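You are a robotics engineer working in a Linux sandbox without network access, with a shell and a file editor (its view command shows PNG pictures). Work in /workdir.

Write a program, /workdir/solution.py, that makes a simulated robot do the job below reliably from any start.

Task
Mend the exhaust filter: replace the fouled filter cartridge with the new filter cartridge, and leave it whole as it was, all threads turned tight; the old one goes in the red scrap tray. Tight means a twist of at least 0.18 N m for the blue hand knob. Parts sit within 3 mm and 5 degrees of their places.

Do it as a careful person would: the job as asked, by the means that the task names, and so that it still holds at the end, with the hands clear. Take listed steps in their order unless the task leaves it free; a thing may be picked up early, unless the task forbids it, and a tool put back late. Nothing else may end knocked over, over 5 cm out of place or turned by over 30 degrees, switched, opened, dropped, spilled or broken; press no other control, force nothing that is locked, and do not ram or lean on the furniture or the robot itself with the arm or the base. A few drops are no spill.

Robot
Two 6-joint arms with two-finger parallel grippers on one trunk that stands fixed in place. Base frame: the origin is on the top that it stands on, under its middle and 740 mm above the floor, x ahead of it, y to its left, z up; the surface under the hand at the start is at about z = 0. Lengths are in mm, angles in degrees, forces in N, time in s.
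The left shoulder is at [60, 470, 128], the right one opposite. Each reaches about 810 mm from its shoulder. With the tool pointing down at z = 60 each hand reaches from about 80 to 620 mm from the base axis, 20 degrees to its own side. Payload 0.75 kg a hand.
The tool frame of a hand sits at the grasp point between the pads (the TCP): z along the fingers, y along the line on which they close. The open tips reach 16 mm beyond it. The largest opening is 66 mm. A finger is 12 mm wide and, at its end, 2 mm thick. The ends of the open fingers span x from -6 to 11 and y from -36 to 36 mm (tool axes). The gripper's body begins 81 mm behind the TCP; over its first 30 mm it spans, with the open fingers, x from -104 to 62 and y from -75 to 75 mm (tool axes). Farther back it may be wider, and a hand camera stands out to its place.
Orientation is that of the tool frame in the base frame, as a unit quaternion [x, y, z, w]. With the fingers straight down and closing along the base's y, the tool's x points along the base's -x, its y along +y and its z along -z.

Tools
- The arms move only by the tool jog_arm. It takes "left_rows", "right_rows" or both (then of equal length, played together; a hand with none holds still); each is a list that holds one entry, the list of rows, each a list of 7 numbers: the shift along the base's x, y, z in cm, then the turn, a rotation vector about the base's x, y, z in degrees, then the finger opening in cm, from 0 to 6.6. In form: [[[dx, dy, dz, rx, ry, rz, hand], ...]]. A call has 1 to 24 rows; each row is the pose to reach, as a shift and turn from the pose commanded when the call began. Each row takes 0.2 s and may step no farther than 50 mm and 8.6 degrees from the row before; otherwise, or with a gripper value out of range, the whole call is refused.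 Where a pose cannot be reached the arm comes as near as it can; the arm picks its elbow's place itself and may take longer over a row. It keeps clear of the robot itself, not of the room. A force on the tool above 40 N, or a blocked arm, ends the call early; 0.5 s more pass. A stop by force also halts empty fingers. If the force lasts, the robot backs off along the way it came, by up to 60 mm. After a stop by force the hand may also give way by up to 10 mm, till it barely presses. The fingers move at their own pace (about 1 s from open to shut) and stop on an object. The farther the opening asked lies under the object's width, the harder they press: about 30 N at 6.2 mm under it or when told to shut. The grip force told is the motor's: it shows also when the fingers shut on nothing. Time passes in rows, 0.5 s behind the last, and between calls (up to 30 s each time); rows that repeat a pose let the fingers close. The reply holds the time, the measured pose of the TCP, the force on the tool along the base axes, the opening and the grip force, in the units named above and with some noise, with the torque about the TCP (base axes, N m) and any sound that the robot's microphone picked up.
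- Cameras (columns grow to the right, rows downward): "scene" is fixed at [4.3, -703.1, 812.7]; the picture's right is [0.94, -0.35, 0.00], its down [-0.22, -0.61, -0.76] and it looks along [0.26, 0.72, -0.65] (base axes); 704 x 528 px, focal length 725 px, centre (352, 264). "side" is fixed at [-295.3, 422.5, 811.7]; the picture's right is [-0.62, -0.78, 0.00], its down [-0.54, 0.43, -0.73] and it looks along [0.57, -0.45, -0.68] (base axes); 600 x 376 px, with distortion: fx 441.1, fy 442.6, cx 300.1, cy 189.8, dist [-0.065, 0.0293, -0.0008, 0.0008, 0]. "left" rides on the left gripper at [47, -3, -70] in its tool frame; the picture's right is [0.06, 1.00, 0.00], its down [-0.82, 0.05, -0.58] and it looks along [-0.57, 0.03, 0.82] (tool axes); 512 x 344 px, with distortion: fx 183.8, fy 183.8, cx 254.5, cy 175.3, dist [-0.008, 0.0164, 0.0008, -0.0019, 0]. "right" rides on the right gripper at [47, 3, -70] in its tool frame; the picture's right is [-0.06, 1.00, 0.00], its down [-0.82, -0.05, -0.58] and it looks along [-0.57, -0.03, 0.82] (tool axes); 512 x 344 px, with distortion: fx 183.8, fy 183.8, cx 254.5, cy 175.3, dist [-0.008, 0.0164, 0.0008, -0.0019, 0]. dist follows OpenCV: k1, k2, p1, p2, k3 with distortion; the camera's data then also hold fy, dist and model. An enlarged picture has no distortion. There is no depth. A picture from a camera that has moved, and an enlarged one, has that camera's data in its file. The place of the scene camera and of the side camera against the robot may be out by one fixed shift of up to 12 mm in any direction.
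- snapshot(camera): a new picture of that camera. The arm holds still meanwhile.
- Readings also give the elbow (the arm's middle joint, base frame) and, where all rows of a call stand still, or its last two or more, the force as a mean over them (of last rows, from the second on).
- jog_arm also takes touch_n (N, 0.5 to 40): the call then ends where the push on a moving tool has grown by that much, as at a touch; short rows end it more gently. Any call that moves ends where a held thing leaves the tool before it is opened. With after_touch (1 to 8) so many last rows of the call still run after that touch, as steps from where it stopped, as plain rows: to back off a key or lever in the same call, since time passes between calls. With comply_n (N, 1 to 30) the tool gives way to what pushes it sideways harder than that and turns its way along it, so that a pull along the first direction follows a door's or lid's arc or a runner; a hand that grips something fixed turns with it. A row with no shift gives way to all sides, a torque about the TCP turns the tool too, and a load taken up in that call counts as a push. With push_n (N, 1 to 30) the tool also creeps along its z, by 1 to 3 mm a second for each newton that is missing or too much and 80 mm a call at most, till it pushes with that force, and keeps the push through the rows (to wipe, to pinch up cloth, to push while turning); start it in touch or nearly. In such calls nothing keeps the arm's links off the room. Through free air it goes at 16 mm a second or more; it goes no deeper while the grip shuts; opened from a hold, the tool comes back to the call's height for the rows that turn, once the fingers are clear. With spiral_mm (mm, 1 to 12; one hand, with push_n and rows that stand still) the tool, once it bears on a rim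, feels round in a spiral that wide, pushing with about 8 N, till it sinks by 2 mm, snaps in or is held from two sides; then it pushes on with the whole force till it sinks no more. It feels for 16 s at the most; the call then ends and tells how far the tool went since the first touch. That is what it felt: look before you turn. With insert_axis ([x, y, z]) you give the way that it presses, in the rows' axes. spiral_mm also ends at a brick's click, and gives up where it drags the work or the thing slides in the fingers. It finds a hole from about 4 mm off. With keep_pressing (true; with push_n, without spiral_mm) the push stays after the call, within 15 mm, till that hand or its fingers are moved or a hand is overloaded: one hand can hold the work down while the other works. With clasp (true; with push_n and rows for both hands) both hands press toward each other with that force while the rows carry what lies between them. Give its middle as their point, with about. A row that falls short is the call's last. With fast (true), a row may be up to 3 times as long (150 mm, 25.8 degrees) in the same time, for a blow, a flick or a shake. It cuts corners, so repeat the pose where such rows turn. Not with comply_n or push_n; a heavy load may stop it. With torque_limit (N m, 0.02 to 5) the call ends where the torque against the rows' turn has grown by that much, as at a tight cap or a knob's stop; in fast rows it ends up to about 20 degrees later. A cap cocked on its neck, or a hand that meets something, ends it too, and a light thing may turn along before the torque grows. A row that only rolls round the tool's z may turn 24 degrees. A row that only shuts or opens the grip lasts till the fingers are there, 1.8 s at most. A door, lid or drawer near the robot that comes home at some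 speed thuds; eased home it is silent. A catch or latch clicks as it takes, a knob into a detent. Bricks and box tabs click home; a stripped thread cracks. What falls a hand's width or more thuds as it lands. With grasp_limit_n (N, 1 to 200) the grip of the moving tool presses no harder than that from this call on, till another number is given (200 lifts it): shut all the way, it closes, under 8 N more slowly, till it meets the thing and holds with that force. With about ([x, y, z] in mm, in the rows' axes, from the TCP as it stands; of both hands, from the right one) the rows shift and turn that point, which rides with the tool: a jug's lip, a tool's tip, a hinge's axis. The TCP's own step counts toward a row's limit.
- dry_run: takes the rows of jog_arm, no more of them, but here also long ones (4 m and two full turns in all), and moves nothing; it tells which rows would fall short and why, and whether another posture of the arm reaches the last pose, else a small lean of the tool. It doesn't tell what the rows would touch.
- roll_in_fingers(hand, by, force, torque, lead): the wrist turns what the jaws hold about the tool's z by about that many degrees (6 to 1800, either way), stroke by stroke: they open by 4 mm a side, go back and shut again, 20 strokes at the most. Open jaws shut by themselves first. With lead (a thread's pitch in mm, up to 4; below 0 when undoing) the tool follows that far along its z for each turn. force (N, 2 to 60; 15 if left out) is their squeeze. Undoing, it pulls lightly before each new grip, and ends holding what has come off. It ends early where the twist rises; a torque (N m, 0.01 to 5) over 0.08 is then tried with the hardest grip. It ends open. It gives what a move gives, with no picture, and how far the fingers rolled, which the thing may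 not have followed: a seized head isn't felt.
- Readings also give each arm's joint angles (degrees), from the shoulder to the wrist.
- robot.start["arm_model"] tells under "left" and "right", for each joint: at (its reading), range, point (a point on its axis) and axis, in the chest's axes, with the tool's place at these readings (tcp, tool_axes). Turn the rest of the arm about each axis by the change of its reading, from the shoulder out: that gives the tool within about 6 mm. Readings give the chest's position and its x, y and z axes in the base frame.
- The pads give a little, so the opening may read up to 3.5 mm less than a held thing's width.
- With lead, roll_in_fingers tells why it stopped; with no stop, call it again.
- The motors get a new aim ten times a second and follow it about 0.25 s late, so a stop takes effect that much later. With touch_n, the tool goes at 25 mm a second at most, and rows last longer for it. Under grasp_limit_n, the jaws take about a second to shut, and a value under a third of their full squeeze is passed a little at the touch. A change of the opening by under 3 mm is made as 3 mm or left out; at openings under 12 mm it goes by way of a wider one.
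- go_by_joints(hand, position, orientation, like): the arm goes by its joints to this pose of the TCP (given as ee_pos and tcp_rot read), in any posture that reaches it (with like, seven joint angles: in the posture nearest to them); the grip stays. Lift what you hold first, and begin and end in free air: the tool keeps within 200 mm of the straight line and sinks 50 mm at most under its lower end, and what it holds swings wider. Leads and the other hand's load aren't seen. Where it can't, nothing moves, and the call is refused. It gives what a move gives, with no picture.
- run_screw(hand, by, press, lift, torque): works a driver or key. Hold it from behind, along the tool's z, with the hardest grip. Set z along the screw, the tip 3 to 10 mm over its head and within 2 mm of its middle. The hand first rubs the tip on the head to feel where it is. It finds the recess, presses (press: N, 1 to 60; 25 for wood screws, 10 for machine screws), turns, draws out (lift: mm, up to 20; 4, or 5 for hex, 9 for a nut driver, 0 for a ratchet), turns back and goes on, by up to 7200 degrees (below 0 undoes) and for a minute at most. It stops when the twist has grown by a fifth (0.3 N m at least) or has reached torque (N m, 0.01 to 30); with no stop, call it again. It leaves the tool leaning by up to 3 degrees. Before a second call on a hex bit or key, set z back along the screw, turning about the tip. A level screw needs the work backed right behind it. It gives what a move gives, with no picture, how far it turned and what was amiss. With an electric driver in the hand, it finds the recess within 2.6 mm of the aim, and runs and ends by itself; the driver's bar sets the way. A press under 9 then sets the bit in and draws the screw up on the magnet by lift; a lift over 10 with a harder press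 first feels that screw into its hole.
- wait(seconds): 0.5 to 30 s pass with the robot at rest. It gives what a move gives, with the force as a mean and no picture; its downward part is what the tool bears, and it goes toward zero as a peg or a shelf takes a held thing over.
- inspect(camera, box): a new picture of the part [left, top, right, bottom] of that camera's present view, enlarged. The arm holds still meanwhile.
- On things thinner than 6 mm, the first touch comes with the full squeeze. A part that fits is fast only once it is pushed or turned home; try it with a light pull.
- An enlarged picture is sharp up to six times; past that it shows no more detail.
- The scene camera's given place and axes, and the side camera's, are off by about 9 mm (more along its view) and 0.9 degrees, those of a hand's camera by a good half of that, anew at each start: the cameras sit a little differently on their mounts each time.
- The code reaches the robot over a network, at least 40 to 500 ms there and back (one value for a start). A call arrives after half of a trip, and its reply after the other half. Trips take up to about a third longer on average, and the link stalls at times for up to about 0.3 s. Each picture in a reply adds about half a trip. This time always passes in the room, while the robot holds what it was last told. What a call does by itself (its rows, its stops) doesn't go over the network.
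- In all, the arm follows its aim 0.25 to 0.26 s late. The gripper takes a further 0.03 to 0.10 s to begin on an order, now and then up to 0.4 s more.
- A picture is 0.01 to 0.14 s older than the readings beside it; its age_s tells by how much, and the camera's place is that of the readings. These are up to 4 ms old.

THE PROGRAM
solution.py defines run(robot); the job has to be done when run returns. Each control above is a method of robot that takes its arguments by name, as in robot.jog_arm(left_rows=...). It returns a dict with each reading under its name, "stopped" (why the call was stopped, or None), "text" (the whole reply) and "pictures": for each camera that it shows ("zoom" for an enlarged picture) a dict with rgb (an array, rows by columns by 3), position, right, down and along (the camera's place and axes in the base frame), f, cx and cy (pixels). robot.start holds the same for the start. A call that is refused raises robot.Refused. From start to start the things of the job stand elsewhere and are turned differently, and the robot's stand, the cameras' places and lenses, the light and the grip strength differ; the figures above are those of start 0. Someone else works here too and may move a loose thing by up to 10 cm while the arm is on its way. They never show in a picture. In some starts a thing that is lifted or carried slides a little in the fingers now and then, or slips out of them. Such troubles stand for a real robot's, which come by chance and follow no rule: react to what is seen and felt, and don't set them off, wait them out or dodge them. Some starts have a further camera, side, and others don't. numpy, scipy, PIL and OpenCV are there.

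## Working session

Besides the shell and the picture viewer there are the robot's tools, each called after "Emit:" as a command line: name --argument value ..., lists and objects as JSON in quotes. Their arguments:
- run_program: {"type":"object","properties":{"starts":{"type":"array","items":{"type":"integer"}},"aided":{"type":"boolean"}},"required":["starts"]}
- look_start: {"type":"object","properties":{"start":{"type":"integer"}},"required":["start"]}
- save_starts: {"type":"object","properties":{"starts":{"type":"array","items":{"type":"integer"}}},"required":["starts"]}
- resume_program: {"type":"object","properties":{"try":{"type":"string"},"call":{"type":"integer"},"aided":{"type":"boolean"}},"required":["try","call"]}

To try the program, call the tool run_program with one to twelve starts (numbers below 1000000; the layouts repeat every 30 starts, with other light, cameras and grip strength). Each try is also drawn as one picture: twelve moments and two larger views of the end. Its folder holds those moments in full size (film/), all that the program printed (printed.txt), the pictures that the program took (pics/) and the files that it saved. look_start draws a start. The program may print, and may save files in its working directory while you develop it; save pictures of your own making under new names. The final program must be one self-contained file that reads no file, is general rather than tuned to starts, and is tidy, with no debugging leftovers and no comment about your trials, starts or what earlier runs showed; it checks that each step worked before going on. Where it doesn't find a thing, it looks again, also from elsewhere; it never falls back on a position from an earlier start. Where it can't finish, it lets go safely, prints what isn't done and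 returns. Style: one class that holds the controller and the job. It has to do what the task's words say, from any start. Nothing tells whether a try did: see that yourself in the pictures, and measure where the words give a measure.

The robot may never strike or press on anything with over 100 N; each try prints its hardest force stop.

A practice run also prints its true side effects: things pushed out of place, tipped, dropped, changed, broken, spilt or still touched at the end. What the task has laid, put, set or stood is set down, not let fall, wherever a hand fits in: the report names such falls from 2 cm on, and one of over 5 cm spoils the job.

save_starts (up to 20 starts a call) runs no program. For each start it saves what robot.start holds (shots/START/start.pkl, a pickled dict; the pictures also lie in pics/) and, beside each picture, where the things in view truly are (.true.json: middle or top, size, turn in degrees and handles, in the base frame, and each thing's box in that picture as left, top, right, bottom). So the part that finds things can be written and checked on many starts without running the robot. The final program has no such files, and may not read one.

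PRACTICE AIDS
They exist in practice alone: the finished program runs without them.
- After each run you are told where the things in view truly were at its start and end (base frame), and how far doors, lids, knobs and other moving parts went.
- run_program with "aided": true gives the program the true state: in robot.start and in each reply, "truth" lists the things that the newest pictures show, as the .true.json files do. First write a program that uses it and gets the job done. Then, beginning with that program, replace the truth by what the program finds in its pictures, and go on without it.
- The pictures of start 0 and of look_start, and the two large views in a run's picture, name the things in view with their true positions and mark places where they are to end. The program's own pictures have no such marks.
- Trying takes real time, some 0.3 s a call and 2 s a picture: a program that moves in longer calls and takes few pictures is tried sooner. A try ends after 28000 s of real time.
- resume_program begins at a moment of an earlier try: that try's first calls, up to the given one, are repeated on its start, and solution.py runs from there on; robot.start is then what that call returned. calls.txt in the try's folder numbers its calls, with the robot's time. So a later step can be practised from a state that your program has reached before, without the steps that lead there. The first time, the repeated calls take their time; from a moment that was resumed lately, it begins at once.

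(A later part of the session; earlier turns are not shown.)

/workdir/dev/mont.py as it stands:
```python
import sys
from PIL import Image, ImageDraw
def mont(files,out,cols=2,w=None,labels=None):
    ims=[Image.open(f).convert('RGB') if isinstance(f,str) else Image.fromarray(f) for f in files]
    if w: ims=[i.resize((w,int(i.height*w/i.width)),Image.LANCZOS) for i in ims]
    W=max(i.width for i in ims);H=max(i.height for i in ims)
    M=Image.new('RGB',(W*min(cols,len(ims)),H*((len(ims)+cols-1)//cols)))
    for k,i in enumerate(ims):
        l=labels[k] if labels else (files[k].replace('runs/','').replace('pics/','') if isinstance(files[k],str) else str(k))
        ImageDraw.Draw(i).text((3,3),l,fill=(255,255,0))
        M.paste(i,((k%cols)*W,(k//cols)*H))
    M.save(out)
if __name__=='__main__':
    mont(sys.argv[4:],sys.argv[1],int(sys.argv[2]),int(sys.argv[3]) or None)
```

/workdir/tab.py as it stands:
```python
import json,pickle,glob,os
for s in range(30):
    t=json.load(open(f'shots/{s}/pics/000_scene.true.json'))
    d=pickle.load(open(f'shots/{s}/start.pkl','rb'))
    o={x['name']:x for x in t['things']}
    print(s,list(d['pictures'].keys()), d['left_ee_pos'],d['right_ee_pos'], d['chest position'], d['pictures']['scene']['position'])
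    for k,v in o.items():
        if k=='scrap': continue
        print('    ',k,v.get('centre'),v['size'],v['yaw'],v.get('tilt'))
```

```bash
cd /workdir; cat dev/base0.py dev/shapes.py dev/kin.py dev/vz.py dev/g2.py; python3 tab.py
```

```text
import numpy as np, pickle, os, time
from scipy.spatial.transform import Rotation as Rot
np.set_printoptions(precision=2,suppress=True,linewidth=160)
def down(yaw=0,tilt=0):
    R0=np.array([[-1,0,0],[0,1,0],[0,0,-1.]])
    return Rot.from_euler('z',yaw,degrees=True).as_matrix()@Rot.from_euler('y',-tilt,degrees=True).as_matrix()@R0
class B:
    def __init__(s,robot):
        s.r=robot; s.last=robot.start; s.grip={'left':6.6,'right':6.6}; s.log=[]; s.truth={}
        s.note('start',robot.start)
    def note(s,name,r):
        if 'left_ee_pos' in r: s.last=r
        for t in r.get('truth',[]) or []:
            s.truth[t['name']]=t
        s.log.append((name,r))
        return r
    def call(s,name,**k):
        return s.note((name,{a:b for a,b in k.items() if 'rows' not in a}),getattr(s.r,name)(**k))
    def pose(s,h):
        return np.array(s.last[h+'_ee_pos']),Rot.from_quat(s.last[h+'_tcp_rot']).as_matrix()
    def rel(s,h,d=(0,0,0),rv=(0,0,0),grip=None,step=30,astep=7,hold=0,**k):
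        if grip is not None: s.grip[h]=grip/10
        d=np.array(d,float); rv=np.array(rv,float)
        n=int(max(1,np.ceil(np.linalg.norm(d)/step),np.ceil(np.linalg.norm(rv)/astep)))
        parts=int(np.ceil(n/(24-hold))); m=int(np.ceil(n/parts))
        for p in range(parts):
            rows=[[*(d/parts*(i+1)/m/10),*(rv/parts*(i+1)/m),s.grip[h]] for i in range(m)]
            rows+= [rows[-1]]*hold
            r=s.call('jog_arm',**{h+'_rows':[[[float(x) for x in w] for w in rows]]},**k)
            if r['stopped']: print('STOP',r['stopped']); break
        return r
    def go(s,h,p,R=None,it=2,**k):
        for i in range(it):
            p0,R0=s.pose(h)
            if R is None: R=R0
            r=s.rel(h,np.array(p)-p0,Rot.from_matrix(R@R0.T).as_rotvec(degrees=True),**k)
            p1,R1=s.pose(h)
            print(' go',h,'err',p1-p,Rot.from_matrix(R1@R.T).as_rotvec(degrees=True),'F',r[h+'_force'],'t',r['t'])
        return r
    def show(s,*names):
        for n,t in s.truth.items():
            if any(k in n for k in names): print('   T',n,t.get('centre'),t.get('yaw'),t.get('tilt'),t.get('size'),t.get('foot_top_z'))
    def save(s):
        pickle.dump(s.log,open('log.pkl','wb'))
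import cv2
def proj(c,P):
    P=np.atleast_2d(np.array(P,float))-np.array(c['position'])
    x=P@np.array(c['right']);y=P@np.array(c['down']);z=P@np.array(c['along'])
    x=x/z;y=y/z
    if 'dist' in c:
        k1,k2,p1,p2,k3=c['dist'];r2=x*x+y*y;g=1+k1*r2+k2*r2*r2+k3*r2**3
        x,y=x*g+2*p1*x*y+p2*(r2+2*x*x),y*g+p1*(r2+2*y*y)+2*p2*x*y
    return np.c_[c['cx']+c['f']*x,c['cy']+c.get('fy',c['f'])*y]
def ray(c,uv):
    uv=np.atleast_2d(np.array(uv,float))
    K=np.array([[c['f'],0,c['cx']],[0,c.get('fy',c['f']),c['cy']],[0,0,1]])
    n=cv2.undistortPoints(uv[:,None],K,np.array(c.get('dist',[0]*5),float))[:,0]
    return n[:,:1]*np.array(c['right'])+n[:,1:]*np.array(c['down'])+np.array(c['along'])
def onz(c,uv,z):
    d=ray(c,uv);p=np.array(c['position'])
    return p+d*((z-p[2])/d[:,2:])
def blue(rgb):
    a=rgb.astype(float); m=((a[...,2]>1.5*a[...,0])&(a[...,2]>1.2*a[...,1])&(a[...,2]>40)).astype(np.uint8)
    return m
def lookR(p,t,up=(0,0,1)):
    z=np.array(t,float)-p; z/=np.linalg.norm(z)
    x=-np.array(up,float); x=x-z*(x@z); x/=np.linalg.norm(x)
    return np.c_[x,np.cross(z,x),z]
def zoom(b,cam,P,size,c=None):
    if c is None: c=b.call('snapshot',camera=cam)['pictures'][cam]
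    u=proj(c,P)[0]; H,W=c['rgb'].shape[:2]
    hh=c['f']*size/2/((np.array(P)-c['position'])@c['along']); hw=hh*W/H
    box=[int(max(0,u[0]-hw)),int(max(0,u[1]-hh)),int(min(W,u[0]+hw)),int(min(H,u[1]+hh))]
    return b.call('inspect',camera=cam,box=box)['pictures']['zoom']
def knob_fix(b,h,k):
    c=b.call('snapshot',camera=h)['pictures'][h]
    n,l,st,ce=cv2.connectedComponentsWithStats(blue(c['rgb']))
    u=proj(c,k)[0]
    i=min([i for i in range(1,n) if st[i,4]>300],key=lambda i:np.linalg.norm(ce[i]-u))
    ys,xs=np.nonzero(l==i); P=onz(c,np.c_[xs,ys]+.5,k[2])
    hull=cv2.minEnclosingCircle(P[:,:2].astype(np.float32))
    print('knob seen',hull)
    return np.array([*hull[0],k[2]]),hull[1]
from vision import *
def plate_model(a=33.7,b=62.5,z=5.5):
    marks=[line((s*a,-b+2,z),(s*a,b-2,z),60,(s,0,0),'bright') for s in (-1,1)]
    marks+=[line((-a+2,s*b,z),(a-2,s*b,z),32,(0,s,0),'bright') for s in (-1,1)]
    e=Edges.join(marks)
    return Model(marks=[e.only(np.abs(e.points[:,0])>17)],hiders=[Solid([(6,30),(52,30)])])
def knob_model(R=18,d=3,c=1.5,z0=13):
    return Model([Solid([(0,9),(z0-.01,9),(z0,R-c,d),(z0+c,R,d),(25-c,R,d),(25,R-c,d)],'blue')])
DOME=Solid([(0,24),(82,24),(87,22.6),(90.5,18),(92,4)])
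import numpy as np,pickle
from scipy.spatial.transform import Rotation as Rot
np.set_printoptions(precision=2,suppress=True,linewidth=170)
IDX=[0,1,3,4,5,6]
class K:
    def __init__(s,start,h):
        m=start['arm_model'][h]; c=np.array(start['chest position'])
        s.at=np.array(m['at'])[IDX]; s.pt=np.array(m['point'])[IDX]+c; s.ax=np.array(m['axis'])[IDX]; s.ax/=np.linalg.norm(s.ax,axis=1)[:,None]
        s.p=np.array(m['tcp'])+c; s.R=Rot.from_matrix(np.array(m['tool_axes']).T).as_matrix()
    def fk(s,q):
        R=np.eye(3);t=np.zeros(3);A=[];P=[]
        for j in range(6):
            A.append(R@s.ax[j]);P.append(R@s.pt[j]+t)
            M=Rot.from_rotvec(s.ax[j]*(q[j]-s.at[j]),degrees=True).as_matrix()
            t=t+R@(s.pt[j]-M@s.pt[j]);R=R@M
        p=R@s.p+t;A=np.array(A)
        J=np.r_[np.cross(A,p-np.array(P)).T*np.pi/180,A.T]
        return p,R@s.R,J
    def ik(s,p,R,q):
        q=np.array(q,float)
        for i in range(20):
            p0,R0,J=s.fk(q); q+=np.linalg.solve(J,np.r_[p-p0,Rot.from_matrix(R@R0.T).as_rotvec(degrees=True)])
        return q
import numpy as np,cv2,json,pickle
from PIL import Image
from scipy.spatial.transform import Rotation as Rot
from scipy.optimize import least_squares
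from base0 import proj,ray,onz
np.set_printoptions(precision=2,suppress=True,linewidth=170)
def load(f):
    c=json.load(open(f.replace('.png','.json'))); c={k:(np.array(v) if isinstance(v,list) else v) for k,v in c.items()}
    c['rgb']=np.array(Image.open(f).convert('RGB')); return c
def circ(r,z,n=90,c=(0,0)):
    t=np.linspace(0,2*np.pi,n); return np.c_[c[0]+r*np.cos(t),c[1]+r*np.sin(t),np.full(n,z)]
def draw(c,curves,out=None,s=2,crop=None,gain=1,dots=True):
    im=cv2.resize(np.clip(c['rgb']*float(gain),0,255).astype(np.uint8),None,fx=s,fy=s,interpolation=cv2.INTER_CUBIC)
    for P in curves:
        u=proj(c,P)*s
        for p in u: cv2.circle(im,(int(p[0]),int(p[1])),0 if s<2 else 1,(0,255,0),-1)
    if crop: im=im[crop[1]*s:crop[3]*s,crop[0]*s:crop[2]*s]
    if out: Image.fromarray(im).save(out)
    return im
def grid(c,out,s=2,crop=None,gain=1,step=20):
    im=cv2.resize(np.clip(c['rgb']*float(gain),0,255).astype(np.uint8),None,fx=s,fy=s,interpolation=cv2.INTER_CUBIC)
    H,W=c['rgb'].shape[:2]; crop=crop or [0,0,W,H]
    for x in range(0,W,step):
        cv2.putText(im,str(x),(x*s,crop[1]*s+10),0,.35,(255,255,0))
        for y in range(0,H,step): cv2.circle(im,(x*s,y*s),1,(0,255,255),-1)
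    for y in range(0,H,step): cv2.putText(im,str(y),(crop[0]*s,y*s),0,.35,(255,255,0))
    Image.fromarray(im[crop[1]*s:crop[3]*s,crop[0]*s:crop[2]*s]).save(out)
def show(fit,s=2,gain=1,crop=True):
    v=fit.view; im=cv2.resize(np.clip(v.rgb*gain,0,255).astype(np.uint8),None,fx=s,fy=s,interpolation=cv2.INTER_CUBIC)
    if not hasattr(fit,'edges'): return im
    u=(v.project(fit.pose(fit.edges.points))+.5)*s
    for p,g in zip(u,fit.good): cv2.circle(im,(int(p[0]),int(p[1])),1,(0,255,0) if g else (255,0,0),-1)
    return im
from vz import *
from shapes import *
from mont import mont
import time
M=plate_model()+Model(hiders=[DOME]).raised(46)+knob_model().raised(138)
ims=[];out={}
for s in (0,1,5,11,15,25):
    D=pickle.load(open(f'../runs/011_start{s}/data.pkl','rb')); h=D[0]['h']; print(s,h)
    for i,e in enumerate(D):
        if 'pic' not in e: continue
        v=View(e['pic']); t0=time.time()
        F=Pose(e['F'],turn([0,0,180]))
        k=Fit(v,knob_model(),F.shifted([0,0,138])).search(16,range(-24,27,8),about=F.p+[0,0,160]).refine(6,2,20,about=F.p+[0,0,160])
        top=k.pose([0,0,20]); G=F.shifted(top-F([0,0,158]))
        p=Fit(v,plate_model()+Model(hiders=[DOME]).raised(46),G).search(22,range(-9,10,2))
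        G=Pose(p.pose.p,swing(UP,top-p.pose.p)@p.pose.R)
        G=G.shifted(top-G([0,0,158]))
        f=Fit(v,M,G).refine(8,4,8,about=top)
        tool=Pose(e['r'][h+'_ee_pos'],Rot.from_quat(e['r'][h+'_tcp_rot']).as_matrix())
        Dl=F@f.pose.inv()
        out[s,i]=(f.pose,v.pose,tool)
        if s in(0,5) or i in (0,2,12,14,15): print(i,e['P']-e['F'],'dR',turn_of(Dl.R),'dTCP',Dl(tool.p)-tool.p,'sup %.2f %.2f %.2f'%(k.support,p.support,f.support),'%.1f'%(time.time()-t0))
        if i in(2,14): ims.append(show(f))
pickle.dump(out,open('g2.pkl','wb'))
mont(ims[:4],'../v/a.png',2,900)
0 ['scene', 'right', 'left', 'side'] [270.7, 228.0, 340.2] [301.1, -470.3, 325.0] [-0.2, 0.1, 128.0] [   4.3 -703.1  812.7]
     new filter cartridge [181.0, -83.0, 37.0] [33.0, 33.0, 74.0] 89.0 0
     steel filter dome [285.0, 30.0, 92.0] [48.0, 48.0, 92.0] -90.0 0
     blue hand knob [285.0, 30.0, 150.0] [36.0, 36.0, 25.0] -90.0 0
     red scrap tray [305.0, 315.0, 18.0] [150.0, 120.0, 35.0] -90.0 0
     filter leaflet [588.0, 97.0, 133.0] [420.0, 193.0, 265.0] -77.0 0
1 ['scene', 'right', 'left', 'side'] [293.6, 197.1, 312.6] [278.8, -76.1, 311.7] [0.1, 0.2, 127.9] [-352.   504.7  833.8]
     new filter cartridge [55.0, -68.0, 37.0] [33.0, 33.0, 74.0] 166.0 0
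     steel filter dome [235.0, -20.0, 92.0] [48.0, 48.0, 92.0] -90.0 0
     blue hand knob [235.0, -20.0, 150.0] [36.0, 36.0, 25.0] -90.0 0
     filter leaflet [419.0, -165.0, 133.0] [420.0, 193.0, 265.0] -87.0 0
     red scrap tray [255.0, 265.0, 18.0] [150.0, 120.0, 35.0] -90.0 0
2 ['scene', 'right', 'left', 'side'] [280.4, 69.5, 311.1] [255.1, -135.3, 312.5] [0.1, 0.2, 128.1] [-394.2 -359.6  997.4]
     new filter cartridge [279.0, -26.0, 37.0] [33.0, 33.0, 74.0] -93.0 0
     steel filter dome [285.0, -120.0, 92.0] [48.0, 48.0, 92.0] -90.0 0
     blue hand knob [285.0, -120.0, 150.0] [36.0, 36.0, 25.0] -90.0 0
     red scrap tray [305.0, 165.0, 18.0] [150.0, 120.0, 35.0] -90.0 0
     filter leaflet [588.0, -50.0, 133.0] [420.0, 193.0, 265.0] -110.0 0
3 ['scene', 'right', 'left', 'side'] [300.7, 469.8, 324.8] [293.0, -197.8, 313.1] [-0.0, 0.1, 127.8] [-171.2 -322.5  859.2]
     new filter cartridge [190.0, -191.0, 37.0] [33.0, 33.0, 74.0] 133.0 0
     steel filter dome [185.0, -70.0, 92.0] [48.0, 48.0, 92.0] -90.0 0
     blue hand knob [185.0, -70.0, 150.0] [36.0, 36.0, 25.0] -90.0 0
     filter leaflet [451.0, -53.0, 133.0] [420.0, 193.0, 265.0] -96.0 0
     red scrap tray [205.0, 215.0, 18.0] [150.0, 120.0, 35.0] -90.0 0
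4 ['scene', 'right', 'left', 'side'] [271.5, 227.7, 313.1] [300.4, -469.8, 325.3] [0.2, 0.1, 128.0] [-293.8 -445.9  808. ]
     new filter cartridge [358.0, 94.0, 37.0] [33.0, 33.0, 74.0] -144.0 0
     steel filter dome [285.0, 30.0, 92.0] [48.0, 48.0, 92.0] -90.0 0
     blue hand knob [285.0, 30.0, 150.0] [36.0, 36.0, 25.0] -90.0 0
     red scrap tray [305.0, 315.0, 18.0] [150.0, 120.0, 35.0] -90.0 0
     filter leaflet [610.0, 127.0, 133.0] [420.0, 193.0, 265.0] -99.0 0
5 ['scene', 'right', 'left', 'side'] [279.9, 71.7, 311.6] [306.2, -176.0, 312.7] [-0.1, -0.1, 128.0] [ 608.5 -453.8  789.8]
     new filter cartridge [338.0, -181.0, 37.0] [33.0, 33.0, 74.0] -145.0 0
     steel filter dome [285.0, -120.0, 92.0] [48.0, 48.0, 92.0] -90.0 0
     blue hand knob [285.0, -120.0, 150.0] [36.0, 36.0, 25.0] -90.0 0
     red scrap tray [305.0, 165.0, 18.0] [150.0, 120.0, 35.0] -90.0 0
     filter leaflet [550.0, -90.0, 133.0] [420.0, 193.0, 265.0] -84.0 0
6 ['scene', 'right', 'left', 'side'] [300.8, 469.7, 331.6] [286.0, -208.0, 334.9] [0.1, -0.0, 128.0] [-357.3 -356.6  704.2]
     new filter cartridge [161.0, -214.0, 37.0] [33.0, 33.0, 74.0] -103.0 0
     steel filter dome [185.0, -70.0, 92.0] [48.0, 48.0, 92.0] -90.0 0
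     blue hand knob [185.0, -70.0, 150.0] [36.0, 36.0, 25.0] -90.0 0
     filter leaflet [529.0, -61.0, 133.0] [420.0, 193.0, 265.0] -97.0 0
     red scrap tray [205.0, 215.0, 18.0] [150.0, 120.0, 35.0] -90.0 0
7 ['scene', 'right', 'left', 'side'] [292.3, 198.7, 312.4] [301.0, -470.1, 325.0] [-0.0, -0.0, 128.1] [-270.6  569.1  665. ]
     new filter cartridge [246.0, 5.0, 37.0] [33.0, 33.0, 74.0] -133.0 0
     steel filter dome [185.0, -20.0, 92.0] [48.0, 48.0, 92.0] -90.0 0
     blue hand knob [185.0, -20.0, 150.0] [36.0, 36.0, 25.0] -90.0 0
     red scrap tray [205.0, 265.0, 18.0] [150.0, 120.0, 35.0] -90.0 0
     filter leaflet [513.0, -25.0, 133.0] [420.0, 193.0, 265.0] -90.0 0
8 ['scene', 'right', 'left', 'side'] [267.3, 110.3, 311.8] [260.3, -124.4, 334.6] [-0.1, -0.1, 128.1] [-347.1  462.1  760.2]
     new filter cartridge [287.0, -223.0, 37.0] [33.0, 33.0, 74.0] -102.0 0
     steel filter dome [185.0, -20.0, 92.0] [48.0, 48.0, 92.0] -90.0 0
     blue hand knob [185.0, -20.0, 150.0] [36.0, 36.0, 25.0] -90.0 0
     filter leaflet [454.0, -132.0, 133.0] [420.0, 193.0, 265.0] -80.0 0
     red scrap tray [205.0, 265.0, 18.0] [150.0, 120.0, 35.0] -90.0 0
9 ['scene', 'right', 'left', 'side'] [308.0, 283.6, 313.2] [300.8, -470.3, 324.9] [0.1, 0.2, 127.9] [-240.5  394.2  871.8]
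     new filter cartridge [191.0, 55.0, 37.0] [33.0, 33.0, 74.0] 2.0 0
     steel filter dome [235.0, -20.0, 92.0] [48.0, 48.0, 92.0] -90.0 0
     blue hand knob [235.0, -20.0, 150.0] [36.0, 36.0, 25.0] -90.0 0
     red scrap tray [255.0, 265.0, 18.0] [150.0, 120.0, 35.0] -90.0 0
10 ['scene', 'right', 'left', 'side'] [278.8, 76.1, 311.8] [282.1, -213.0, 340.1] [-0.0, 0.1, 127.7] [-137.6  516.4  713.2]
     new filter cartridge [301.0, -243.0, 37.0] [33.0, 33.0, 74.0] 88.0 0
     steel filter dome [235.0, -70.0, 92.0] [48.0, 48.0, 92.0] -90.0 0
     blue hand knob [235.0, -70.0, 150.0] [36.0, 36.0, 25.0] -90.0 0
     red scrap tray [255.0, 215.0, 18.0] [150.0, 120.0, 35.0] -90.0 0
     filter leaflet [508.0, -82.0, 133.0] [420.0, 193.0, 265.0] -102.0 0
11 ['scene', 'right', 'left', 'side'] [261.0, 123.1, 312.0] [275.0, -89.6, 311.8] [-0.1, 0.0, 128.2] [ -83.4 -350.1  838.1]
     new filter cartridge [224.0, -174.0, 37.0] [33.0, 33.0, 74.0] 0.0 0
     steel filter dome [285.0, -20.0, 92.0] [48.0, 48.0, 92.0] -90.0 0
     blue hand knob [285.0, -20.0, 150.0] [36.0, 36.0, 25.0] -90.0 0
     red scrap tray [305.0, 265.0, 18.0] [150.0, 120.0, 35.0] -90.0 0
     filter leaflet [530.0, -1.0, 133.0] [420.0, 193.0, 265.0] -91.0 0
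12 ['scene', 'right', 'left', 'side'] [269.4, 103.2, 311.8] [307.3, -174.5, 312.2] [-0.1, -0.0, 127.9] [-598.5 -532.  1024.8]
     new filter cartridge [17.0, -99.0, 37.0] [33.0, 33.0, 74.0] -116.0 0
     steel filter dome [185.0, -70.0, 92.0] [48.0, 48.0, 92.0] -90.0 0
     blue hand knob [185.0, -70.0, 150.0] [36.0, 36.0, 25.0] -90.0 0
     filter leaflet [424.0, -150.0, 133.0] [420.0, 193.0, 265.0] -106.0 0
     red scrap tray [205.0, 215.0, 18.0] [150.0, 120.0, 35.0] -90.0 0
13 ['scene', 'right', 'left', 'side'] [337.1, 325.7, 313.2] [300.7, -470.2, 325.1] [-0.2, 0.1, 127.9] [ -62.7 -702.5  780. ]
     new filter cartridge [248.0, 93.0, 37.0] [33.0, 33.0, 74.0] 113.0 0
     steel filter dome [285.0, -20.0, 92.0] [48.0, 48.0, 92.0] -90.0 0
     blue hand knob [285.0, -20.0, 150.0] [36.0, 36.0, 25.0] -90.0 0
     red scrap tray [305.0, 265.0, 18.0] [150.0, 120.0, 35.0] -90.0 0
     filter leaflet [547.0, 11.0, 133.0] [420.0, 193.0, 265.0] -91.0 0
14 ['scene', 'right', 'left', 'side'] [264.0, 116.9, 311.9] [271.6, -97.4, 312.2] [-0.1, -0.1, 127.9] [-453.8  590.9  992.8]
     new filter cartridge [265.0, 9.0, 37.0] [33.0, 33.0, 74.0] -14.0 0
     steel filter dome [285.0, -70.0, 92.0] [48.0, 48.0, 92.0] -90.0 0
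     blue hand knob [285.0, -70.0, 150.0] [36.0, 36.0, 25.0] -90.0 0
     red scrap tray [305.0, 215.0, 18.0] [150.0, 120.0, 35.0] -90.0 0
     filter leaflet [537.0, -146.0, 133.0] [420.0, 193.0, 265.0] -82.0 0
15 ['scene', 'right', 'left', 'side'] [300.8, 469.8, 325.2] [325.0, -347.5, 313.2] [0.1, -0.1, 128.1] [ -90.2 -541.3  980.4]
     new filter cartridge [72.0, -187.0, 37.0] [33.0, 33.0, 74.0] -30.0 0
     steel filter dome [185.0, -120.0, 92.0] [48.0, 48.0, 92.0] -90.0 0
     blue hand knob [185.0, -120.0, 150.0] [36.0, 36.0, 25.0] -90.0 0
     filter leaflet [436.0, -218.0, 133.0] [420.0, 193.0, 265.0] -73.0 0
16 ['scene', 'right', 'left', 'side'] [274.3, 90.1, 311.9] [300.0, -187.0, 343.6] [-0.0, -0.2, 128.0] [-274.8 -415.1  627.7]
     new filter cartridge [341.0, -216.0, 37.0] [33.0, 33.0, 74.0] -114.0 0
     steel filter dome [285.0, -70.0, 92.0] [48.0, 48.0, 92.0] -90.0 0
     blue hand knob [285.0, -70.0, 150.0] [36.0, 36.0, 25.0] -90.0 0
     red scrap tray [305.0, 215.0, 18.0] [150.0, 120.0, 35.0] -90.0 0
     filter leaflet [530.0, -148.0, 133.0] [420.0, 193.0, 265.0] -105.0 0
17 ['scene', 'right', 'left', 'side'] [295.6, 194.6, 335.4] [271.3, -98.5, 312.0] [-0.0, -0.0, 128.0] [-329.8 -353.1  751. ]
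     new filter cartridge [299.0, 7.0, 37.0] [33.0, 33.0, 74.0] 23.0 0
     steel filter dome [185.0, -70.0, 92.0] [48.0, 48.0, 92.0] -90.0 0
     blue hand knob [185.0, -70.0, 150.0] [36.0, 36.0, 25.0] -90.0 0
     filter leaflet [505.0, -158.0, 133.0] [420.0, 193.0, 265.0] -102.0 0
     red scrap tray [205.0, 215.0, 18.0] [150.0, 120.0, 35.0] -90.0 0
18 ['scene', 'right', 'left', 'side'] [264.8, 116.0, 312.2] [266.4, -111.2, 311.8] [-0.0, -0.1, 128.1] [-396.3 1074.4 1205.6]
     new filter cartridge [287.0, -157.0, 37.0] [33.0, 33.0, 74.0] -67.0 0
     steel filter dome [285.0, -20.0, 92.0] [48.0, 48.0, 92.0] -90.0 0
     blue hand knob [285.0, -20.0, 150.0] [36.0, 36.0, 25.0] -90.0 0
     red scrap tray [305.0, 265.0, 18.0] [150.0, 120.0, 35.0] -90.0 0
     filter leaflet [539.0, -7.0, 133.0] [420.0, 193.0, 265.0] -92.0 0
19 ['scene', 'right', 'left', 'side'] [294.0, 196.9, 312.4] [281.9, -62.5, 311.4] [-0.0, 0.0, 128.0] [-683.8 1022.4 1143.1]
     new filter cartridge [145.0, -145.0, 37.0] [33.0, 33.0, 74.0] -3.0 0
     steel filter dome [235.0, -20.0, 92.0] [48.0, 48.0, 92.0] -90.0 0
     blue hand knob [235.0, -20.0, 150.0] [36.0, 36.0, 25.0] -90.0 0
     red scrap tray [255.0, 265.0, 18.0] [150.0, 120.0, 35.0] -90.0 0
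     filter leaflet [562.0, 54.0, 133.0] [420.0, 193.0, 265.0] -87.0 0
20 ['scene', 'right', 'left', 'side'] [259.7, 126.7, 311.8] [300.7, -469.3, 325.1] [0.1, -0.1, 128.0] [-284.1 -471.4  892.1]
     new filter cartridge [157.0, -130.0, 37.0] [33.0, 33.0, 74.0] 63.0 0
     steel filter dome [235.0, -20.0, 92.0] [48.0, 48.0, 92.0] -90.0 0
     blue hand knob [235.0, -20.0, 150.0] [36.0, 36.0, 25.0] -90.0 0
     red scrap tray [255.0, 265.0, 18.0] [150.0, 120.0, 35.0] -90.0 0
     filter leaflet [474.0, -44.0, 133.0] [420.0, 193.0, 265.0] -100.0 0
21 ['scene', 'right', 'left', 'side'] [305.9, 177.0, 312.6] [279.3, -75.0, 311.3] [0.1, -0.0, 128.0] [-232.7  574.3  659.4]
     new filter cartridge [384.0, 14.0, 37.0] [33.0, 33.0, 74.0] -79.0 0
     steel filter dome [285.0, -20.0, 92.0] [48.0, 48.0, 92.0] -90.0 0
     blue hand knob [285.0, -20.0, 150.0] [36.0, 36.0, 25.0] -90.0 0
     red scrap tray [305.0, 265.0, 18.0] [150.0, 120.0, 35.0] -90.0 0
     filter leaflet [577.0, -102.0, 133.0] [420.0, 193.0, 265.0] -87.0 0
22 ['scene', 'right', 'left', 'side'] [300.7, 469.5, 325.1] [360.9, -370.5, 313.2] [-0.1, -0.1, 127.9] [-462.8 -462.1 1205.6]
     new filter cartridge [113.0, -245.0, 37.0] [33.0, 33.0, 74.0] 99.0 0
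     steel filter dome [285.0, -120.0, 92.0] [48.0, 48.0, 92.0] -90.0 0
     blue hand knob [285.0, -120.0, 150.0] [36.0, 36.0, 25.0] -90.0 0
     filter leaflet [601.0, -227.0, 133.0] [420.0, 193.0, 265.0] -104.0 0
     red scrap tray [305.0, 165.0, 18.0] [150.0, 120.0, 35.0] -90.0 0
23 ['scene', 'right', 'left', 'side'] [300.4, 469.8, 324.5] [352.3, -393.3, 313.5] [-0.1, 0.1, 128.1] [-286.3  535.4  921.2]
     new filter cartridge [57.0, -189.0, 37.0] [33.0, 33.0, 74.0] 170.0 0
     steel filter dome [185.0, -120.0, 92.0] [48.0, 48.0, 92.0] -90.0 0
     blue hand knob [185.0, -120.0, 150.0] [36.0, 36.0, 25.0] -90.0 0
     filter leaflet [485.0, -123.0, 133.0] [420.0, 193.0, 265.0] -91.0 0
     red scrap tray [205.0, 165.0, 18.0] [150.0, 120.0, 35.0] -90.0 0
24 ['scene', 'right', 'left', 'side'] [276.8, 82.6, 311.8] [308.6, -171.4, 312.2] [-0.1, -0.2, 128.3] [-293.3 -440.6  746.7]
     new filter cartridge [181.0, -199.0, 37.0] [33.0, 33.0, 74.0] -74.0 0
     steel filter dome [235.0, -70.0, 92.0] [48.0, 48.0, 92.0] -90.0 0
     blue hand knob [235.0, -70.0, 150.0] [36.0, 36.0, 25.0] -90.0 0
     filter leaflet [510.0, -166.0, 133.0] [420.0, 193.0, 265.0] -99.0 0
     red scrap tray [255.0, 215.0, 18.0] [150.0, 120.0, 35.0] -90.0 0
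25 ['scene', 'right', 'left', 'side'] [287.1, 304.6, 313.8] [300.6, -469.7, 325.0] [-0.1, -0.1, 127.9] [-121.2 -544.9  915.2]
     new filter cartridge [313.0, 52.0, 37.0] [33.0, 33.0, 74.0] -19.0 0
     steel filter dome [235.0, 30.0, 92.0] [48.0, 48.0, 92.0] -90.0 0
     blue hand knob [235.0, 30.0, 150.0] [36.0, 36.0, 25.0] -90.0 0
     red scrap tray [255.0, 315.0, 18.0] [150.0, 120.0, 35.0] -90.0 0
26 ['scene', 'right', 'left', 'side'] [260.8, 123.8, 311.8] [271.5, -97.4, 312.0] [-0.1, 0.1, 128.0] [-447.2 -776.9 1405.8]
     new filter cartridge [280.0, -105.0, 37.0] [33.0, 33.0, 74.0] -19.0 0
     steel filter dome [285.0, -20.0, 92.0] [48.0, 48.0, 92.0] -90.0 0
     blue hand knob [285.0, -20.0, 150.0] [36.0, 36.0, 25.0] -90.0 0
     filter leaflet [509.0, -104.0, 133.0] [420.0, 193.0, 265.0] -84.0 0
     red scrap tray [305.0, 265.0, 18.0] [150.0, 120.0, 35.0] -90.0 0
27 ['scene', 'right', 'left', 'side'] [300.7, 469.8, 324.4] [280.7, -215.6, 313.3] [-0.3, 0.1, 127.9] [-219.  -303.2  885.9]
     new filter cartridge [216.0, -169.0, 37.0] [33.0, 33.0, 74.0] -17.0 0
     steel filter dome [285.0, -120.0, 92.0] [48.0, 48.0, 92.0] -90.0 0
     blue hand knob [285.0, -120.0, 150.0] [36.0, 36.0, 25.0] -90.0 0
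     filter leaflet [499.0, -158.0, 133.0] [420.0, 193.0, 265.0] -103.0 0
     red scrap tray [305.0, 165.0, 18.0] [150.0, 120.0, 35.0] -90.0 0
28 ['scene', 'right', 'left', 'side'] [297.6, 190.9, 312.3] [300.5, -469.8, 324.9] [-0.1, -0.0, 128.1] [-167.3 -493.3  958.2]
     new filter cartridge [215.0, -110.0, 37.0] [33.0, 33.0, 74.0] -55.0 0
     steel filter dome [285.0, 30.0, 92.0] [48.0, 48.0, 92.0] -90.0 0
     blue hand knob [285.0, 30.0, 150.0] [36.0, 36.0, 25.0] -90.0 0
     red scrap tray [305.0, 315.0, 18.0] [150.0, 120.0, 35.0] -90.0 0
     filter leaflet [449.0, -93.0, 133.0] [420.0, 193.0, 265.0] -83.0 0
29 ['scene', 'right', 'left', 'side'] [290.4, 202.7, 339.4] [300.4, -469.8, 325.2] [-0.0, 0.2, 128.1] [-389.  -577.9  677.7]
     new filter cartridge [328.0, -201.0, 37.0] [33.0, 33.0, 74.0] -133.0 0
     steel filter dome [235.0, 30.0, 92.0] [48.0, 48.0, 92.0] -90.0 0
     blue hand knob [235.0, 30.0, 150.0] [36.0, 36.0, 25.0] -90.0 0
     red scrap tray [255.0, 315.0, 18.0] [150.0, 120.0, 35.0] -90.0 0
     filter leaflet [492.0, -7.0, 133.0] [420.0, 193.0, 265.0] -91.0 0
```

```bash
cd /workdir; cat dev/g3.py dev/e7.py; cat dev/e4.py; ls runs; ls runs/011_start0/pics | head -50; cat shots/0/pics/000_scene.true.json
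```

```text
from vz import *
from shapes import *
from mont import mont
from scipy.optimize import minimize
out=pickle.load(open('g2.pkl','rb'))
V=[]
def model(p): return plate_model(*p[:3])+Model(hiders=[DOME]).raised(46)+knob_model(*p[3:]).raised(138)
p=np.array([33.7,62.5,5.5,18,2.6,1.5,13])
for s in (0,1,5,11,15,25):
    D=pickle.load(open(f'../runs/011_start{s}/data.pkl','rb'))
    for i in (0,3,5,7,12,14,15):
        v=View(D[i]['pic']); G=out[s,i][0]@Pose(R=turn([0,0,180]))
        f=Fit(v,model(p),G).refine(8,4,8,about=G([0,0,158])); V.append([v,f.pose,f.support])
print([round(x[2],2) for x in V])
def cost(p):
    c=[]
    for v,G,s in V:
        if s<.6: continue
        f=Fit(v,model(p),G).refine(8,4,8,about=G([0,0,158]),reaches=(.8,)); c.append(np.mean(np.log1p((f.misses/.5)**2)))
    return np.mean(c)
best=cost(p)
for st in (.5,.25,.12):
    for rep in range(2):
      for j in range(len(p)):
        for sg in (1,-1):
            while True:
                q=p.copy(); q[j]+=sg*st; c=cost(q)
                if c<best-1e-4: best,p=c,q
                else: break
      for x in V: x[1]=Fit(x[0],model(p),x[1]).refine(8,4,8,about=x[1]([0,0,158]),reaches=(1,.8)).pose
      best=cost(p); print(st,p,best,flush=True)
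mont([show(Fit(v,model(p),G).refine(8,4,8,about=G([0,0,158]))) for v,G,s in V[2:7:3]],'../v/a.png',2,900)
def run(robot):
    b=B(robot)
    k=np.array(b.truth['blue hand knob']['centre']); F=np.array([k[0],k[1],0])
    h='right'
    P,R=b.pose(h); P=P.copy(); R=down(0)
    def st(tag):
        p,Q=b.pose(h); r=b.last; print(tag,'err',p-P,Rot.from_matrix(Q@R.T).as_rotvec(degrees=True),'F',r[h+'_force'],r[h+'_joint angles'],r['t'])
    def mv(p,**k):
        nonlocal P
        b.rel(h,np.array(p)-P,**k); P=np.array(p,float); st('mv %s %s'%(P-F,k))
    def holds():
        for i in range(2):
            b.call('wait',seconds=1); st('   wait')
        for i in range(3):
            b.rel(h,hold=3); st('   hold')
    mv(F+[0,0,250]); holds()
    mv(F+[0,0,200]); holds()
    mv(F+[20,0,200]); holds()
    mv(F+[20,20,200]); holds()
    mv(F+[0,0,250],step=5); holds()
    mv(F+[0,0,200],step=5); holds()
    mv(F+[0,0,250],hold=5); 
    mv(F+[0,0,200],hold=5); 
    mv(F+[0,0,250]); 
    mv(F+[0,0,200],touch_n=20); holds()
def run(robot):
    b=B(robot); h='right'; b.grip[h]=0
    F=np.array([185.,-70,0]); k=F+[0,0,150]
    L=b.call('snapshot',camera='left')['pictures']['left']
    b.rel(h,d=[0,0,50]); b.rel(h,rv=[0,0,-235],astep=22)
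    b.go(h,F+[0,0,215],down(0),it=1)
    zoom(b,'left',F+[0,0,205],60,L); b.show('knob')
    b.call('snapshot',camera=h)
    b.call('inspect',camera=h,box=[170,20,340,134])
    S=np.array([280,-230,0.])
    b.go(h,S+[0,0,200],down(0),it=1)
    b.go(h,S+[0,0,45],down(0),it=1)
    r=b.rel(h,d=[0,0,-45],touch_n=6,step=5); print(r['right_ee_pos'],r['right_force'])
    zoom(b,'scene',S+[0,0,20],100); b.show('knob')
    b.rel(h,grip=50); b.rel(h,d=[0,0,170],grip=66)
    b.go(h,F+[0,0,200],down(0),it=1)
    b.call('snapshot',camera=h)
    b.call('inspect',camera=h,box=[170,20,340,134])
    zoom(b,'scene',F+[0,0,130],70)
    b.go(h,F+[0.5,2,130],down(0),it=2)
    r=b.rel(h,grip=0,grasp_limit_n=20); print(r['right_gripper_width'])
    b.call('snapshot',camera=h)
    for i in range(4):
        r=b.rel(h,d=[0,0,32],step=8); print(r['right_ee_pos'],r['right_force'])
        zoom(b,'left',F+[0,0,110],200,L); b.show('dome','foul')
    b.call('snapshot',camera=h)
    zoom(b,'left',F+[0,0,175],80,L)
    b.rel(h,d=[0,0,40]); zoom(b,'left',F+[0,0,220],100,L)
    zoom(b,'scene',F+[0,0,90],170)
    print(b.truth)
    b.save()
002_start1
004_start6
005_start6
006_start6
007_start6
008_start6
009_start6
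010_start6
011_start0
011_start1
011_start11
011_start15
011_start25
011_start5
012_start5
000_left.json
000_left.png
000_right.json
000_right.png
000_scene.json
000_scene.png
000_side.json
000_side.png
003_zoom.json
003_zoom.png
004_zoom.json
004_zoom.png
007_zoom.json
007_zoom.png
008_left.json
008_left.png
011_zoom.json
011_zoom.png
013_zoom.json
013_zoom.png
016_zoom.json
016_zoom.png
018_zoom.json
018_zoom.png
020_zoom.json
020_zoom.png
022_zoom.json
022_zoom.png
024_zoom.json
024_zoom.png
027_zoom.json
027_zoom.png
029_zoom.json
029_zoom.png
031_zoom.json
031_zoom.png
033_zoom.json
033_zoom.png
036_zoom.json
036_zoom.png
038_zoom.json
038_zoom.png
040_zoom.json
040_zoom.png
043_zoom.json
043_zoom.png
045_zoom.json
045_zoom.png
047_zoom.json
047_zoom.png
{"time_s": 0.0, "things": [{"name": "new filter cartridge", "centre": [181.0, -83.0, 37.0], "size": [33.0, 33.0, 74.0], "yaw": 89.0, "tilt": 0, "foot_top_z": [0.0, 74.0], "box": [321, 365, 346, 418]}, {"name": "steel filter dome", "centre": [285.0, 30.0, 92.0], "size": [48.0, 48.0, 92.0], "yaw": -90.0, "tilt": 0, "foot_top_z": [46.0, 138.0], "box": [358, 264, 391, 324]}, {"name": "blue hand knob", "centre": [285.0, 30.0, 150.0], "size": [36.0, 36.0, 25.0], "yaw": -90.0, "tilt": 0, "foot_top_z": [138.0, 163.0], "box": [362, 249, 387, 273]}, {"name": "scrap", "top": [305.0, 315.0, 4.0], "size": [144.0, 114.0], "yaw": -90.0}, {"name": "red scrap tray", "centre": [305.0, 315.0, 18.0], "size": [150.0, 120.0, 35.0], "yaw": -90.0, "tilt": 0, "foot_top_z": [0.0, 35.0], "box": [286, 187, 372, 258]}, {"name": "filter leaflet", "centre": [588.0, 97.0, 133.0], "size": [420.0, 193.0, 265.0], "yaw": -77.0, "tilt": 0, "foot_top_z": [0.0, 265.0], "box": [407, 70, 690, 323]}]}
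```

View /workdir/start0/pics/000_scene.png

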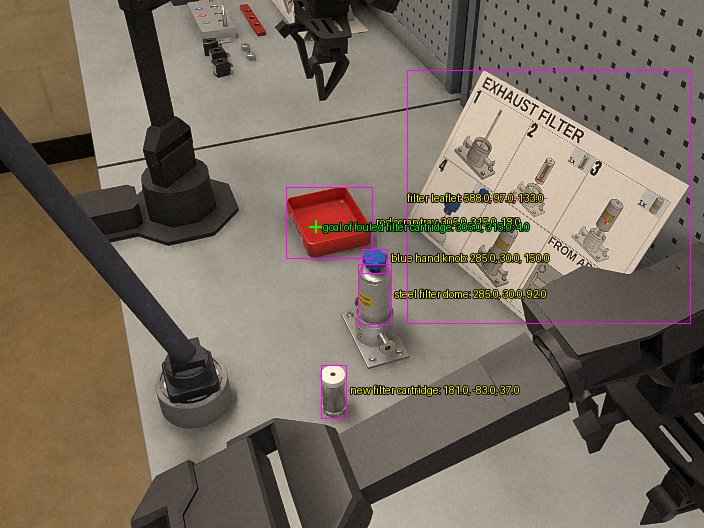

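```bash
cd /workdir; cat dev/e6.py; ls runs/002_start1/pics runs/010_start6/pics pics; cd dev; sed -i 's/def plate_model(a=33.7,b=62.5,z=5.5)/def plate_model(a=33.33,b=61.5,z=6)/; s/def knob_model(R=18,d=3,c=1.5,z0=13)/def knob_model(R=18,d=2.47,c=1.37,z0=12.3)/' shapes.py; sed -i 's/F=Pose(e\[.F.\],turn(\[0,0,180\]))/F=Pose(e["F"])/' g2.py; time python3 g2.py
```

```text
def run(robot):
    b=B(robot); rng=np.random.default_rng(1)
    k=np.array(b.truth['blue hand knob']['centre']); F=np.array([k[0],k[1],0])
    h='left' if F[1]>0 else 'right'; o='left' if h=='right' else 'right'; sg=1 if o=='left' else -1
    b.go(o,[260,sg*400,300],down(0),it=1)
    P,R=b.pose(h); P=P.copy(); R=down(0); data=[]
    def mv(p,Rn,pic=False,**k):
        nonlocal P,R
        r=b.rel(h,np.array(p)-P,Rot.from_matrix(Rn@R.T).as_rotvec(degrees=True),**k); P=np.array(p,float); R=Rn
        e=dict(P=P,R=R,r=r,h=h,F=F); data.append(e)
        if pic:
            c=dict(robot.start['pictures'][h]); p0,R0=np.array(robot.start[h+'_ee_pos']),Rot.from_quat(robot.start[h+'_tcp_rot']).as_matrix()
            p1,R1=b.pose(h); M=R1@R0.T
            c['position']=p1+M@(c['position']-p0)
            for a in('right','down','along'): c[a]=M@c[a]
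            e['pic']=zoom(b,h,F+[0,0,70],170,c)
    mv(F+[0,0,240],down(0),True)
    b.call('inspect',camera=h,box=[130,70,380,238])
    b.rel(h,grip=20); b.call('inspect',camera=h,box=[130,70,380,238]); b.call('snapshot',camera=h); b.rel(h,grip=66)
    for d in ([0,0,215],[0,0,190],[30,0,190],[0,0,190],[-30,0,190],[0,0,190],[0,30,190],[0,0,190],[0,-30,190],[0,0,190],[0,0,215]):
        mv(F+d,down(0),True)
    s=1 if h=='right' else -1
    for y in (-80,0,90,180,90,0):
        mv(F+[0,0,200],down(s*y),True,astep=22 if y!=-80 else 7)
    for i in range(24):
        mv(F+[0,0,205]+rng.normal(size=3)*[4,4,8],Rot.from_rotvec(rng.normal(size=3)*.7,degrees=True).as_matrix()@down(0),hold=2*(i%2))
    pickle.dump(data,open('data.pkl','wb'))
    b.save()
pics:

runs/002_start1/pics:
000_left.json
000_left.png
000_right.json
000_right.png
000_scene.json
000_scene.png
000_side.json
000_side.png

runs/010_start6/pics:
105_zoom.json
105_zoom.png
106_left.json
106_left.png
107_scene.json
107_scene.png
114_right.json
114_right.png
116_right.json
116_right.png
117_zoom.json
117_zoom.png
122_right.json
122_right.png
124_zoom.json
124_zoom.png
126_zoom.json
126_zoom.png
128_zoom.json
128_zoom.png
130_zoom.json
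130_zoom.png
131_right.json
131_right.png
132_zoom.json
132_zoom.png
133_zoom.json
133_zoom.png
136_zoom.json
136_zoom.png
137_zoom.json
137_zoom.png
138_zoom.json
138_zoom.png
0 left
0 [  0.   0. 240.] dR [ 2.14  1.06 -1.04] dTCP [ 9.32 16.96 -0.98] sup 0.18 0.79 0.86 0.6
1 [  0.   0. 215.] dR [ 2.09  1.02 -1.09] dTCP [ 9.57 17.02 -0.79] sup 0.77 0.96 0.87 0.6
2 [  0.   0. 190.] dR [ 2.08  0.96 -1.17] dTCP [ 9.1  16.99 -0.71] sup 0.51 0.88 0.91 0.6
3 [ 30.   0. 190.] dR [ 2.08  1.29 -1.13] dTCP [ 9.21 16.58 -1.97] sup 1.00 0.86 0.98 0.5
4 [  0.   0. 190.] dR [ 2.01  0.93 -1.15] dTCP [ 9.09 16.96 -0.64] sup 0.45 0.85 0.92 0.5
5 [-30.   0. 190.] dR [ 2.12  0.72 -1.11] dTCP [ 9.48 17.29 -1.38] sup 0.98 0.91 0.91 0.6
6 [  0.   0. 190.] dR [ 2.08  0.9  -1.12] dTCP [ 9.2  17.12 -1.25] sup 0.20 0.85 0.91 0.5
7 [  0.  30. 190.] dR [ 1.49 -0.32 -1.17] dTCP [ 4.49 17.98  9.34] sup 0.16 0.78 0.41 0.6
8 [  0.   0. 190.] dR [ 2.07  0.89 -1.12] dTCP [ 8.71 17.4  -0.93] sup 0.89 0.95 0.89 0.6
9 [  0. -30. 190.] dR [ 3.18 -0.32 -1.02] dTCP [ 5.28 14.78  4.24] sup 0.46 0.79 0.61 0.5
10 [  0.   0. 190.] dR [ 2.08  0.93 -1.1 ] dTCP [ 9.18 16.99 -0.9 ] sup 0.43 0.84 0.88 0.6
11 [  0.   0. 215.] dR [ 2.07  0.87 -1.07] dTCP [ 9.18 16.98 -0.72] sup 0.22 0.95 0.87 0.6
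12 [  0.   0. 200.] dR [ 1.09  0.96 -0.08] dTCP [ 0.03 15.83 -1.51] sup 0.45 0.77 0.95 0.4
13 [  0.   0. 200.] dR [ 2.11  0.9  -1.07] dTCP [ 8.89 17.08 -1.01] sup 0.78 0.96 0.87 0.6
14 [  0.   0. 200.] dR [ 2.29  1.2  -1.05] dTCP [12.4   7.13 -1.82] sup 0.97 0.98 0.90 0.5
15 [  0.   0. 200.] dR [ 2.54  0.84 -1.08] dTCP [ 1.94  3.94 -1.72] sup 0.94 0.96 0.94 0.6
16 [  0.   0. 200.] dR [ 2.27  1.2  -1.08] dTCP [12.22  6.91 -1.77] sup 0.95 0.98 0.89 0.5
17 [  0.   0. 200.] dR [ 2.09  0.93 -1.14] dTCP [ 9.1  17.01 -0.96] sup 0.70 0.96 0.85 0.6
1 right
0 [  0.   0. 240.] dR [-1.82 -3.05 -4.28] dTCP [ 5.43  4.33 -0.84] sup 0.75 0.73 0.83 0.6
2 [  0.   0. 190.] dR [-1.99 -3.5  -3.44] dTCP [5.17 4.62 0.02] sup 0.82 0.70 0.91 0.5
12 [  0.   0. 200.] dR [-1.14 -3.21 -3.26] dTCP [ 6.32  1.95 -0.57] sup 0.84 0.94 0.93 0.4
14 [  0.   0. 200.] dR [-1.85 -4.23 -4.06] dTCP [ 2.46  3.57 -1.27] sup 0.94 0.99 0.90 0.4
15 [  0.   0. 200.] dR [-0.94 -4.27 -4.02] dTCP [ 3.27  0.5  -2.12] sup 0.94 0.75 0.92 0.5
5 right
0 [  0.   0. 240.] dR [-0.01 -1.9   2.92] dTCP [ 3.98 -3.82 -6.03] sup 0.89 0.94 0.93 0.6
1 [  0.   0. 215.] dR [ 0.   -1.93  3.01] dTCP [ 4.15 -3.71 -6.17] sup 0.95 0.93 0.97 0.6
2 [  0.   0. 190.] dR [ 0.62 -3.82  3.2 ] dTCP [-2.16 -4.58  1.02] sup 0.38 0.74 0.57 0.5
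3 [ 30.   0. 190.] dR [-0.11 -1.71  3.09] dTCP [ 4.98 -3.85 -6.88] sup 1.00 0.94 0.99 0.6
4 [  0.   0. 190.] dR [ 0.   -1.96  3.12] dTCP [ 4.17 -3.83 -6.25] sup 0.94 0.93 0.95 0.6
5 [-30.   0. 190.] dR [ 0.12 -2.01  3.23] dTCP [ 3.96 -3.72 -7.15] sup 0.93 0.77 0.87 0.6
6 [  0.   0. 190.] dR [ 0.75 -4.15  3.27] dTCP [-2.95 -5.03  0.99] sup 0.43 0.73 0.57 0.5
7 [  0.  30. 190.] dR [-1.5  -4.    2.98] dTCP [-2.84  0.68  0.  ] sup 0.48 0.76 0.60 0.5
8 [  0.   0. 190.] dR [ 0.   -1.93  3.21] dTCP [ 4.07 -3.55 -6.44] sup 0.95 0.90 0.97 0.5
9 [  0. -30. 190.] dR [ 0.02 -1.85  3.25] dTCP [ 4.4  -4.38 -7.16] sup 0.82 0.96 0.89 0.5
10 [  0.   0. 190.] dR [-0.48 -4.13  3.19] dTCP [-3.09 -4.26  1.17] sup 0.41 0.74 0.59 0.5
11 [  0.   0. 215.] dR [ 0.02 -1.96  3.05] dTCP [ 4.2  -3.72 -6.23] sup 0.94 0.92 0.95 0.5
12 [  0.   0. 200.] dR [-0.42 -1.6   2.99] dTCP [-4.67 -2.65 -6.73] sup 0.95 0.99 0.96 0.5
13 [  0.   0. 200.] dR [ 0.14 -2.78  3.1 ] dTCP [ 1.14 -3.48 -2.66] sup 0.44 0.72 0.58 0.5
14 [  0.   0. 200.] dR [ 0.37 -1.46  3.15] dTCP [ 6.14  6.02 -6.77] sup 0.91 0.98 0.90 0.4
15 [  0.   0. 200.] dR [-0.01 -1.22  3.09] dTCP [-3.63  7.35 -7.3 ] sup 0.97 0.99 0.95 0.5
16 [  0.   0. 200.] dR [ 0.41 -1.49  3.08] dTCP [ 5.93  5.88 -6.92] sup 0.92 0.97 0.90 0.4
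17 [  0.   0. 200.] dR [-0.09 -2.02  3.15] dTCP [ 4.   -3.64 -6.  ] sup 0.43 0.72 0.76 0.5
11 right
0 [  0.   0. 240.] dR [-0.23  2.02  0.41] dTCP [ 2.37 -5.6   3.09] sup 0.69 0.94 0.84 0.6
2 [  0.   0. 190.] dR [-0.21  1.98 -0.02] dTCP [ 1.53 -5.89  2.7 ] sup 0.82 0.85 0.90 0.5
12 [  0.   0. 200.] dR [0.1  2.31 0.02] dTCP [ 1.66 -2.02  2.92] sup 0.86 0.98 0.92 0.5
14 [  0.   0. 200.] dR [0.05 1.65 0.14] dTCP [ 5.99 -5.99  2.3 ] sup 0.95 0.99 0.94 0.4
15 [  0.   0. 200.] dR [0.43 1.75 0.12] dTCP [ 5.91 -1.86  2.27] sup 0.93 0.96 0.94 0.5
15 right
0 [  0.   0. 240.] dR [-0.58  0.72  0.89] dTCP [-1.8  -9.63 -2.64] sup 0.72 0.97 0.80 0.5
2 [  0.   0. 190.] dR [-0.61  0.52  0.81] dTCP [-2.2  -9.78 -2.75] sup 0.91 0.95 0.91 0.5
12 [  0.   0. 200.] dR [-0.85  0.74  0.87] dTCP [-6.6  -1.7  -2.37] sup 0.90 0.80 0.91 0.5
14 [  0.   0. 200.] dR [-0.31  0.72  0.89] dTCP [ 7.17 -5.79 -3.05] sup 0.94 0.99 0.96 0.5
15 [  0.   0. 200.] dR [-0.45  0.85  0.83] dTCP [ 2.96  3.59 -3.76] sup 0.92 0.98 0.93 0.6
25 left
0 [  0.   0. 240.] dR [ 1.66 -3.02  2.93] dTCP [10.92 -3.11 -4.95] sup 0.77 0.79 0.84 0.6
2 [  0.   0. 190.] dR [ 1.71 -3.2   2.19] dTCP [11.3  -2.67 -5.42] sup 0.96 0.72 0.96 0.6
12 [  0.   0. 200.] dR [-1.34 -3.2   3.52] dTCP [ 6.61  5.77 -5.56] sup 0.97 0.92 0.88 0.4
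14 [  0.   0. 200.] dR [ 2.14 -3.51  2.52] dTCP [ 4.29 -8.34 -6.29] sup 0.84 0.96 0.95 0.5
15 [  0.   0. 200.] dR [ 1.79 -4.01  2.48] dTCP [-1.51 -1.53 -6.36] sup 0.96 0.74 0.94 0.6
real	1m0.191s
user	0m59.714s
sys	0m0.466s
```

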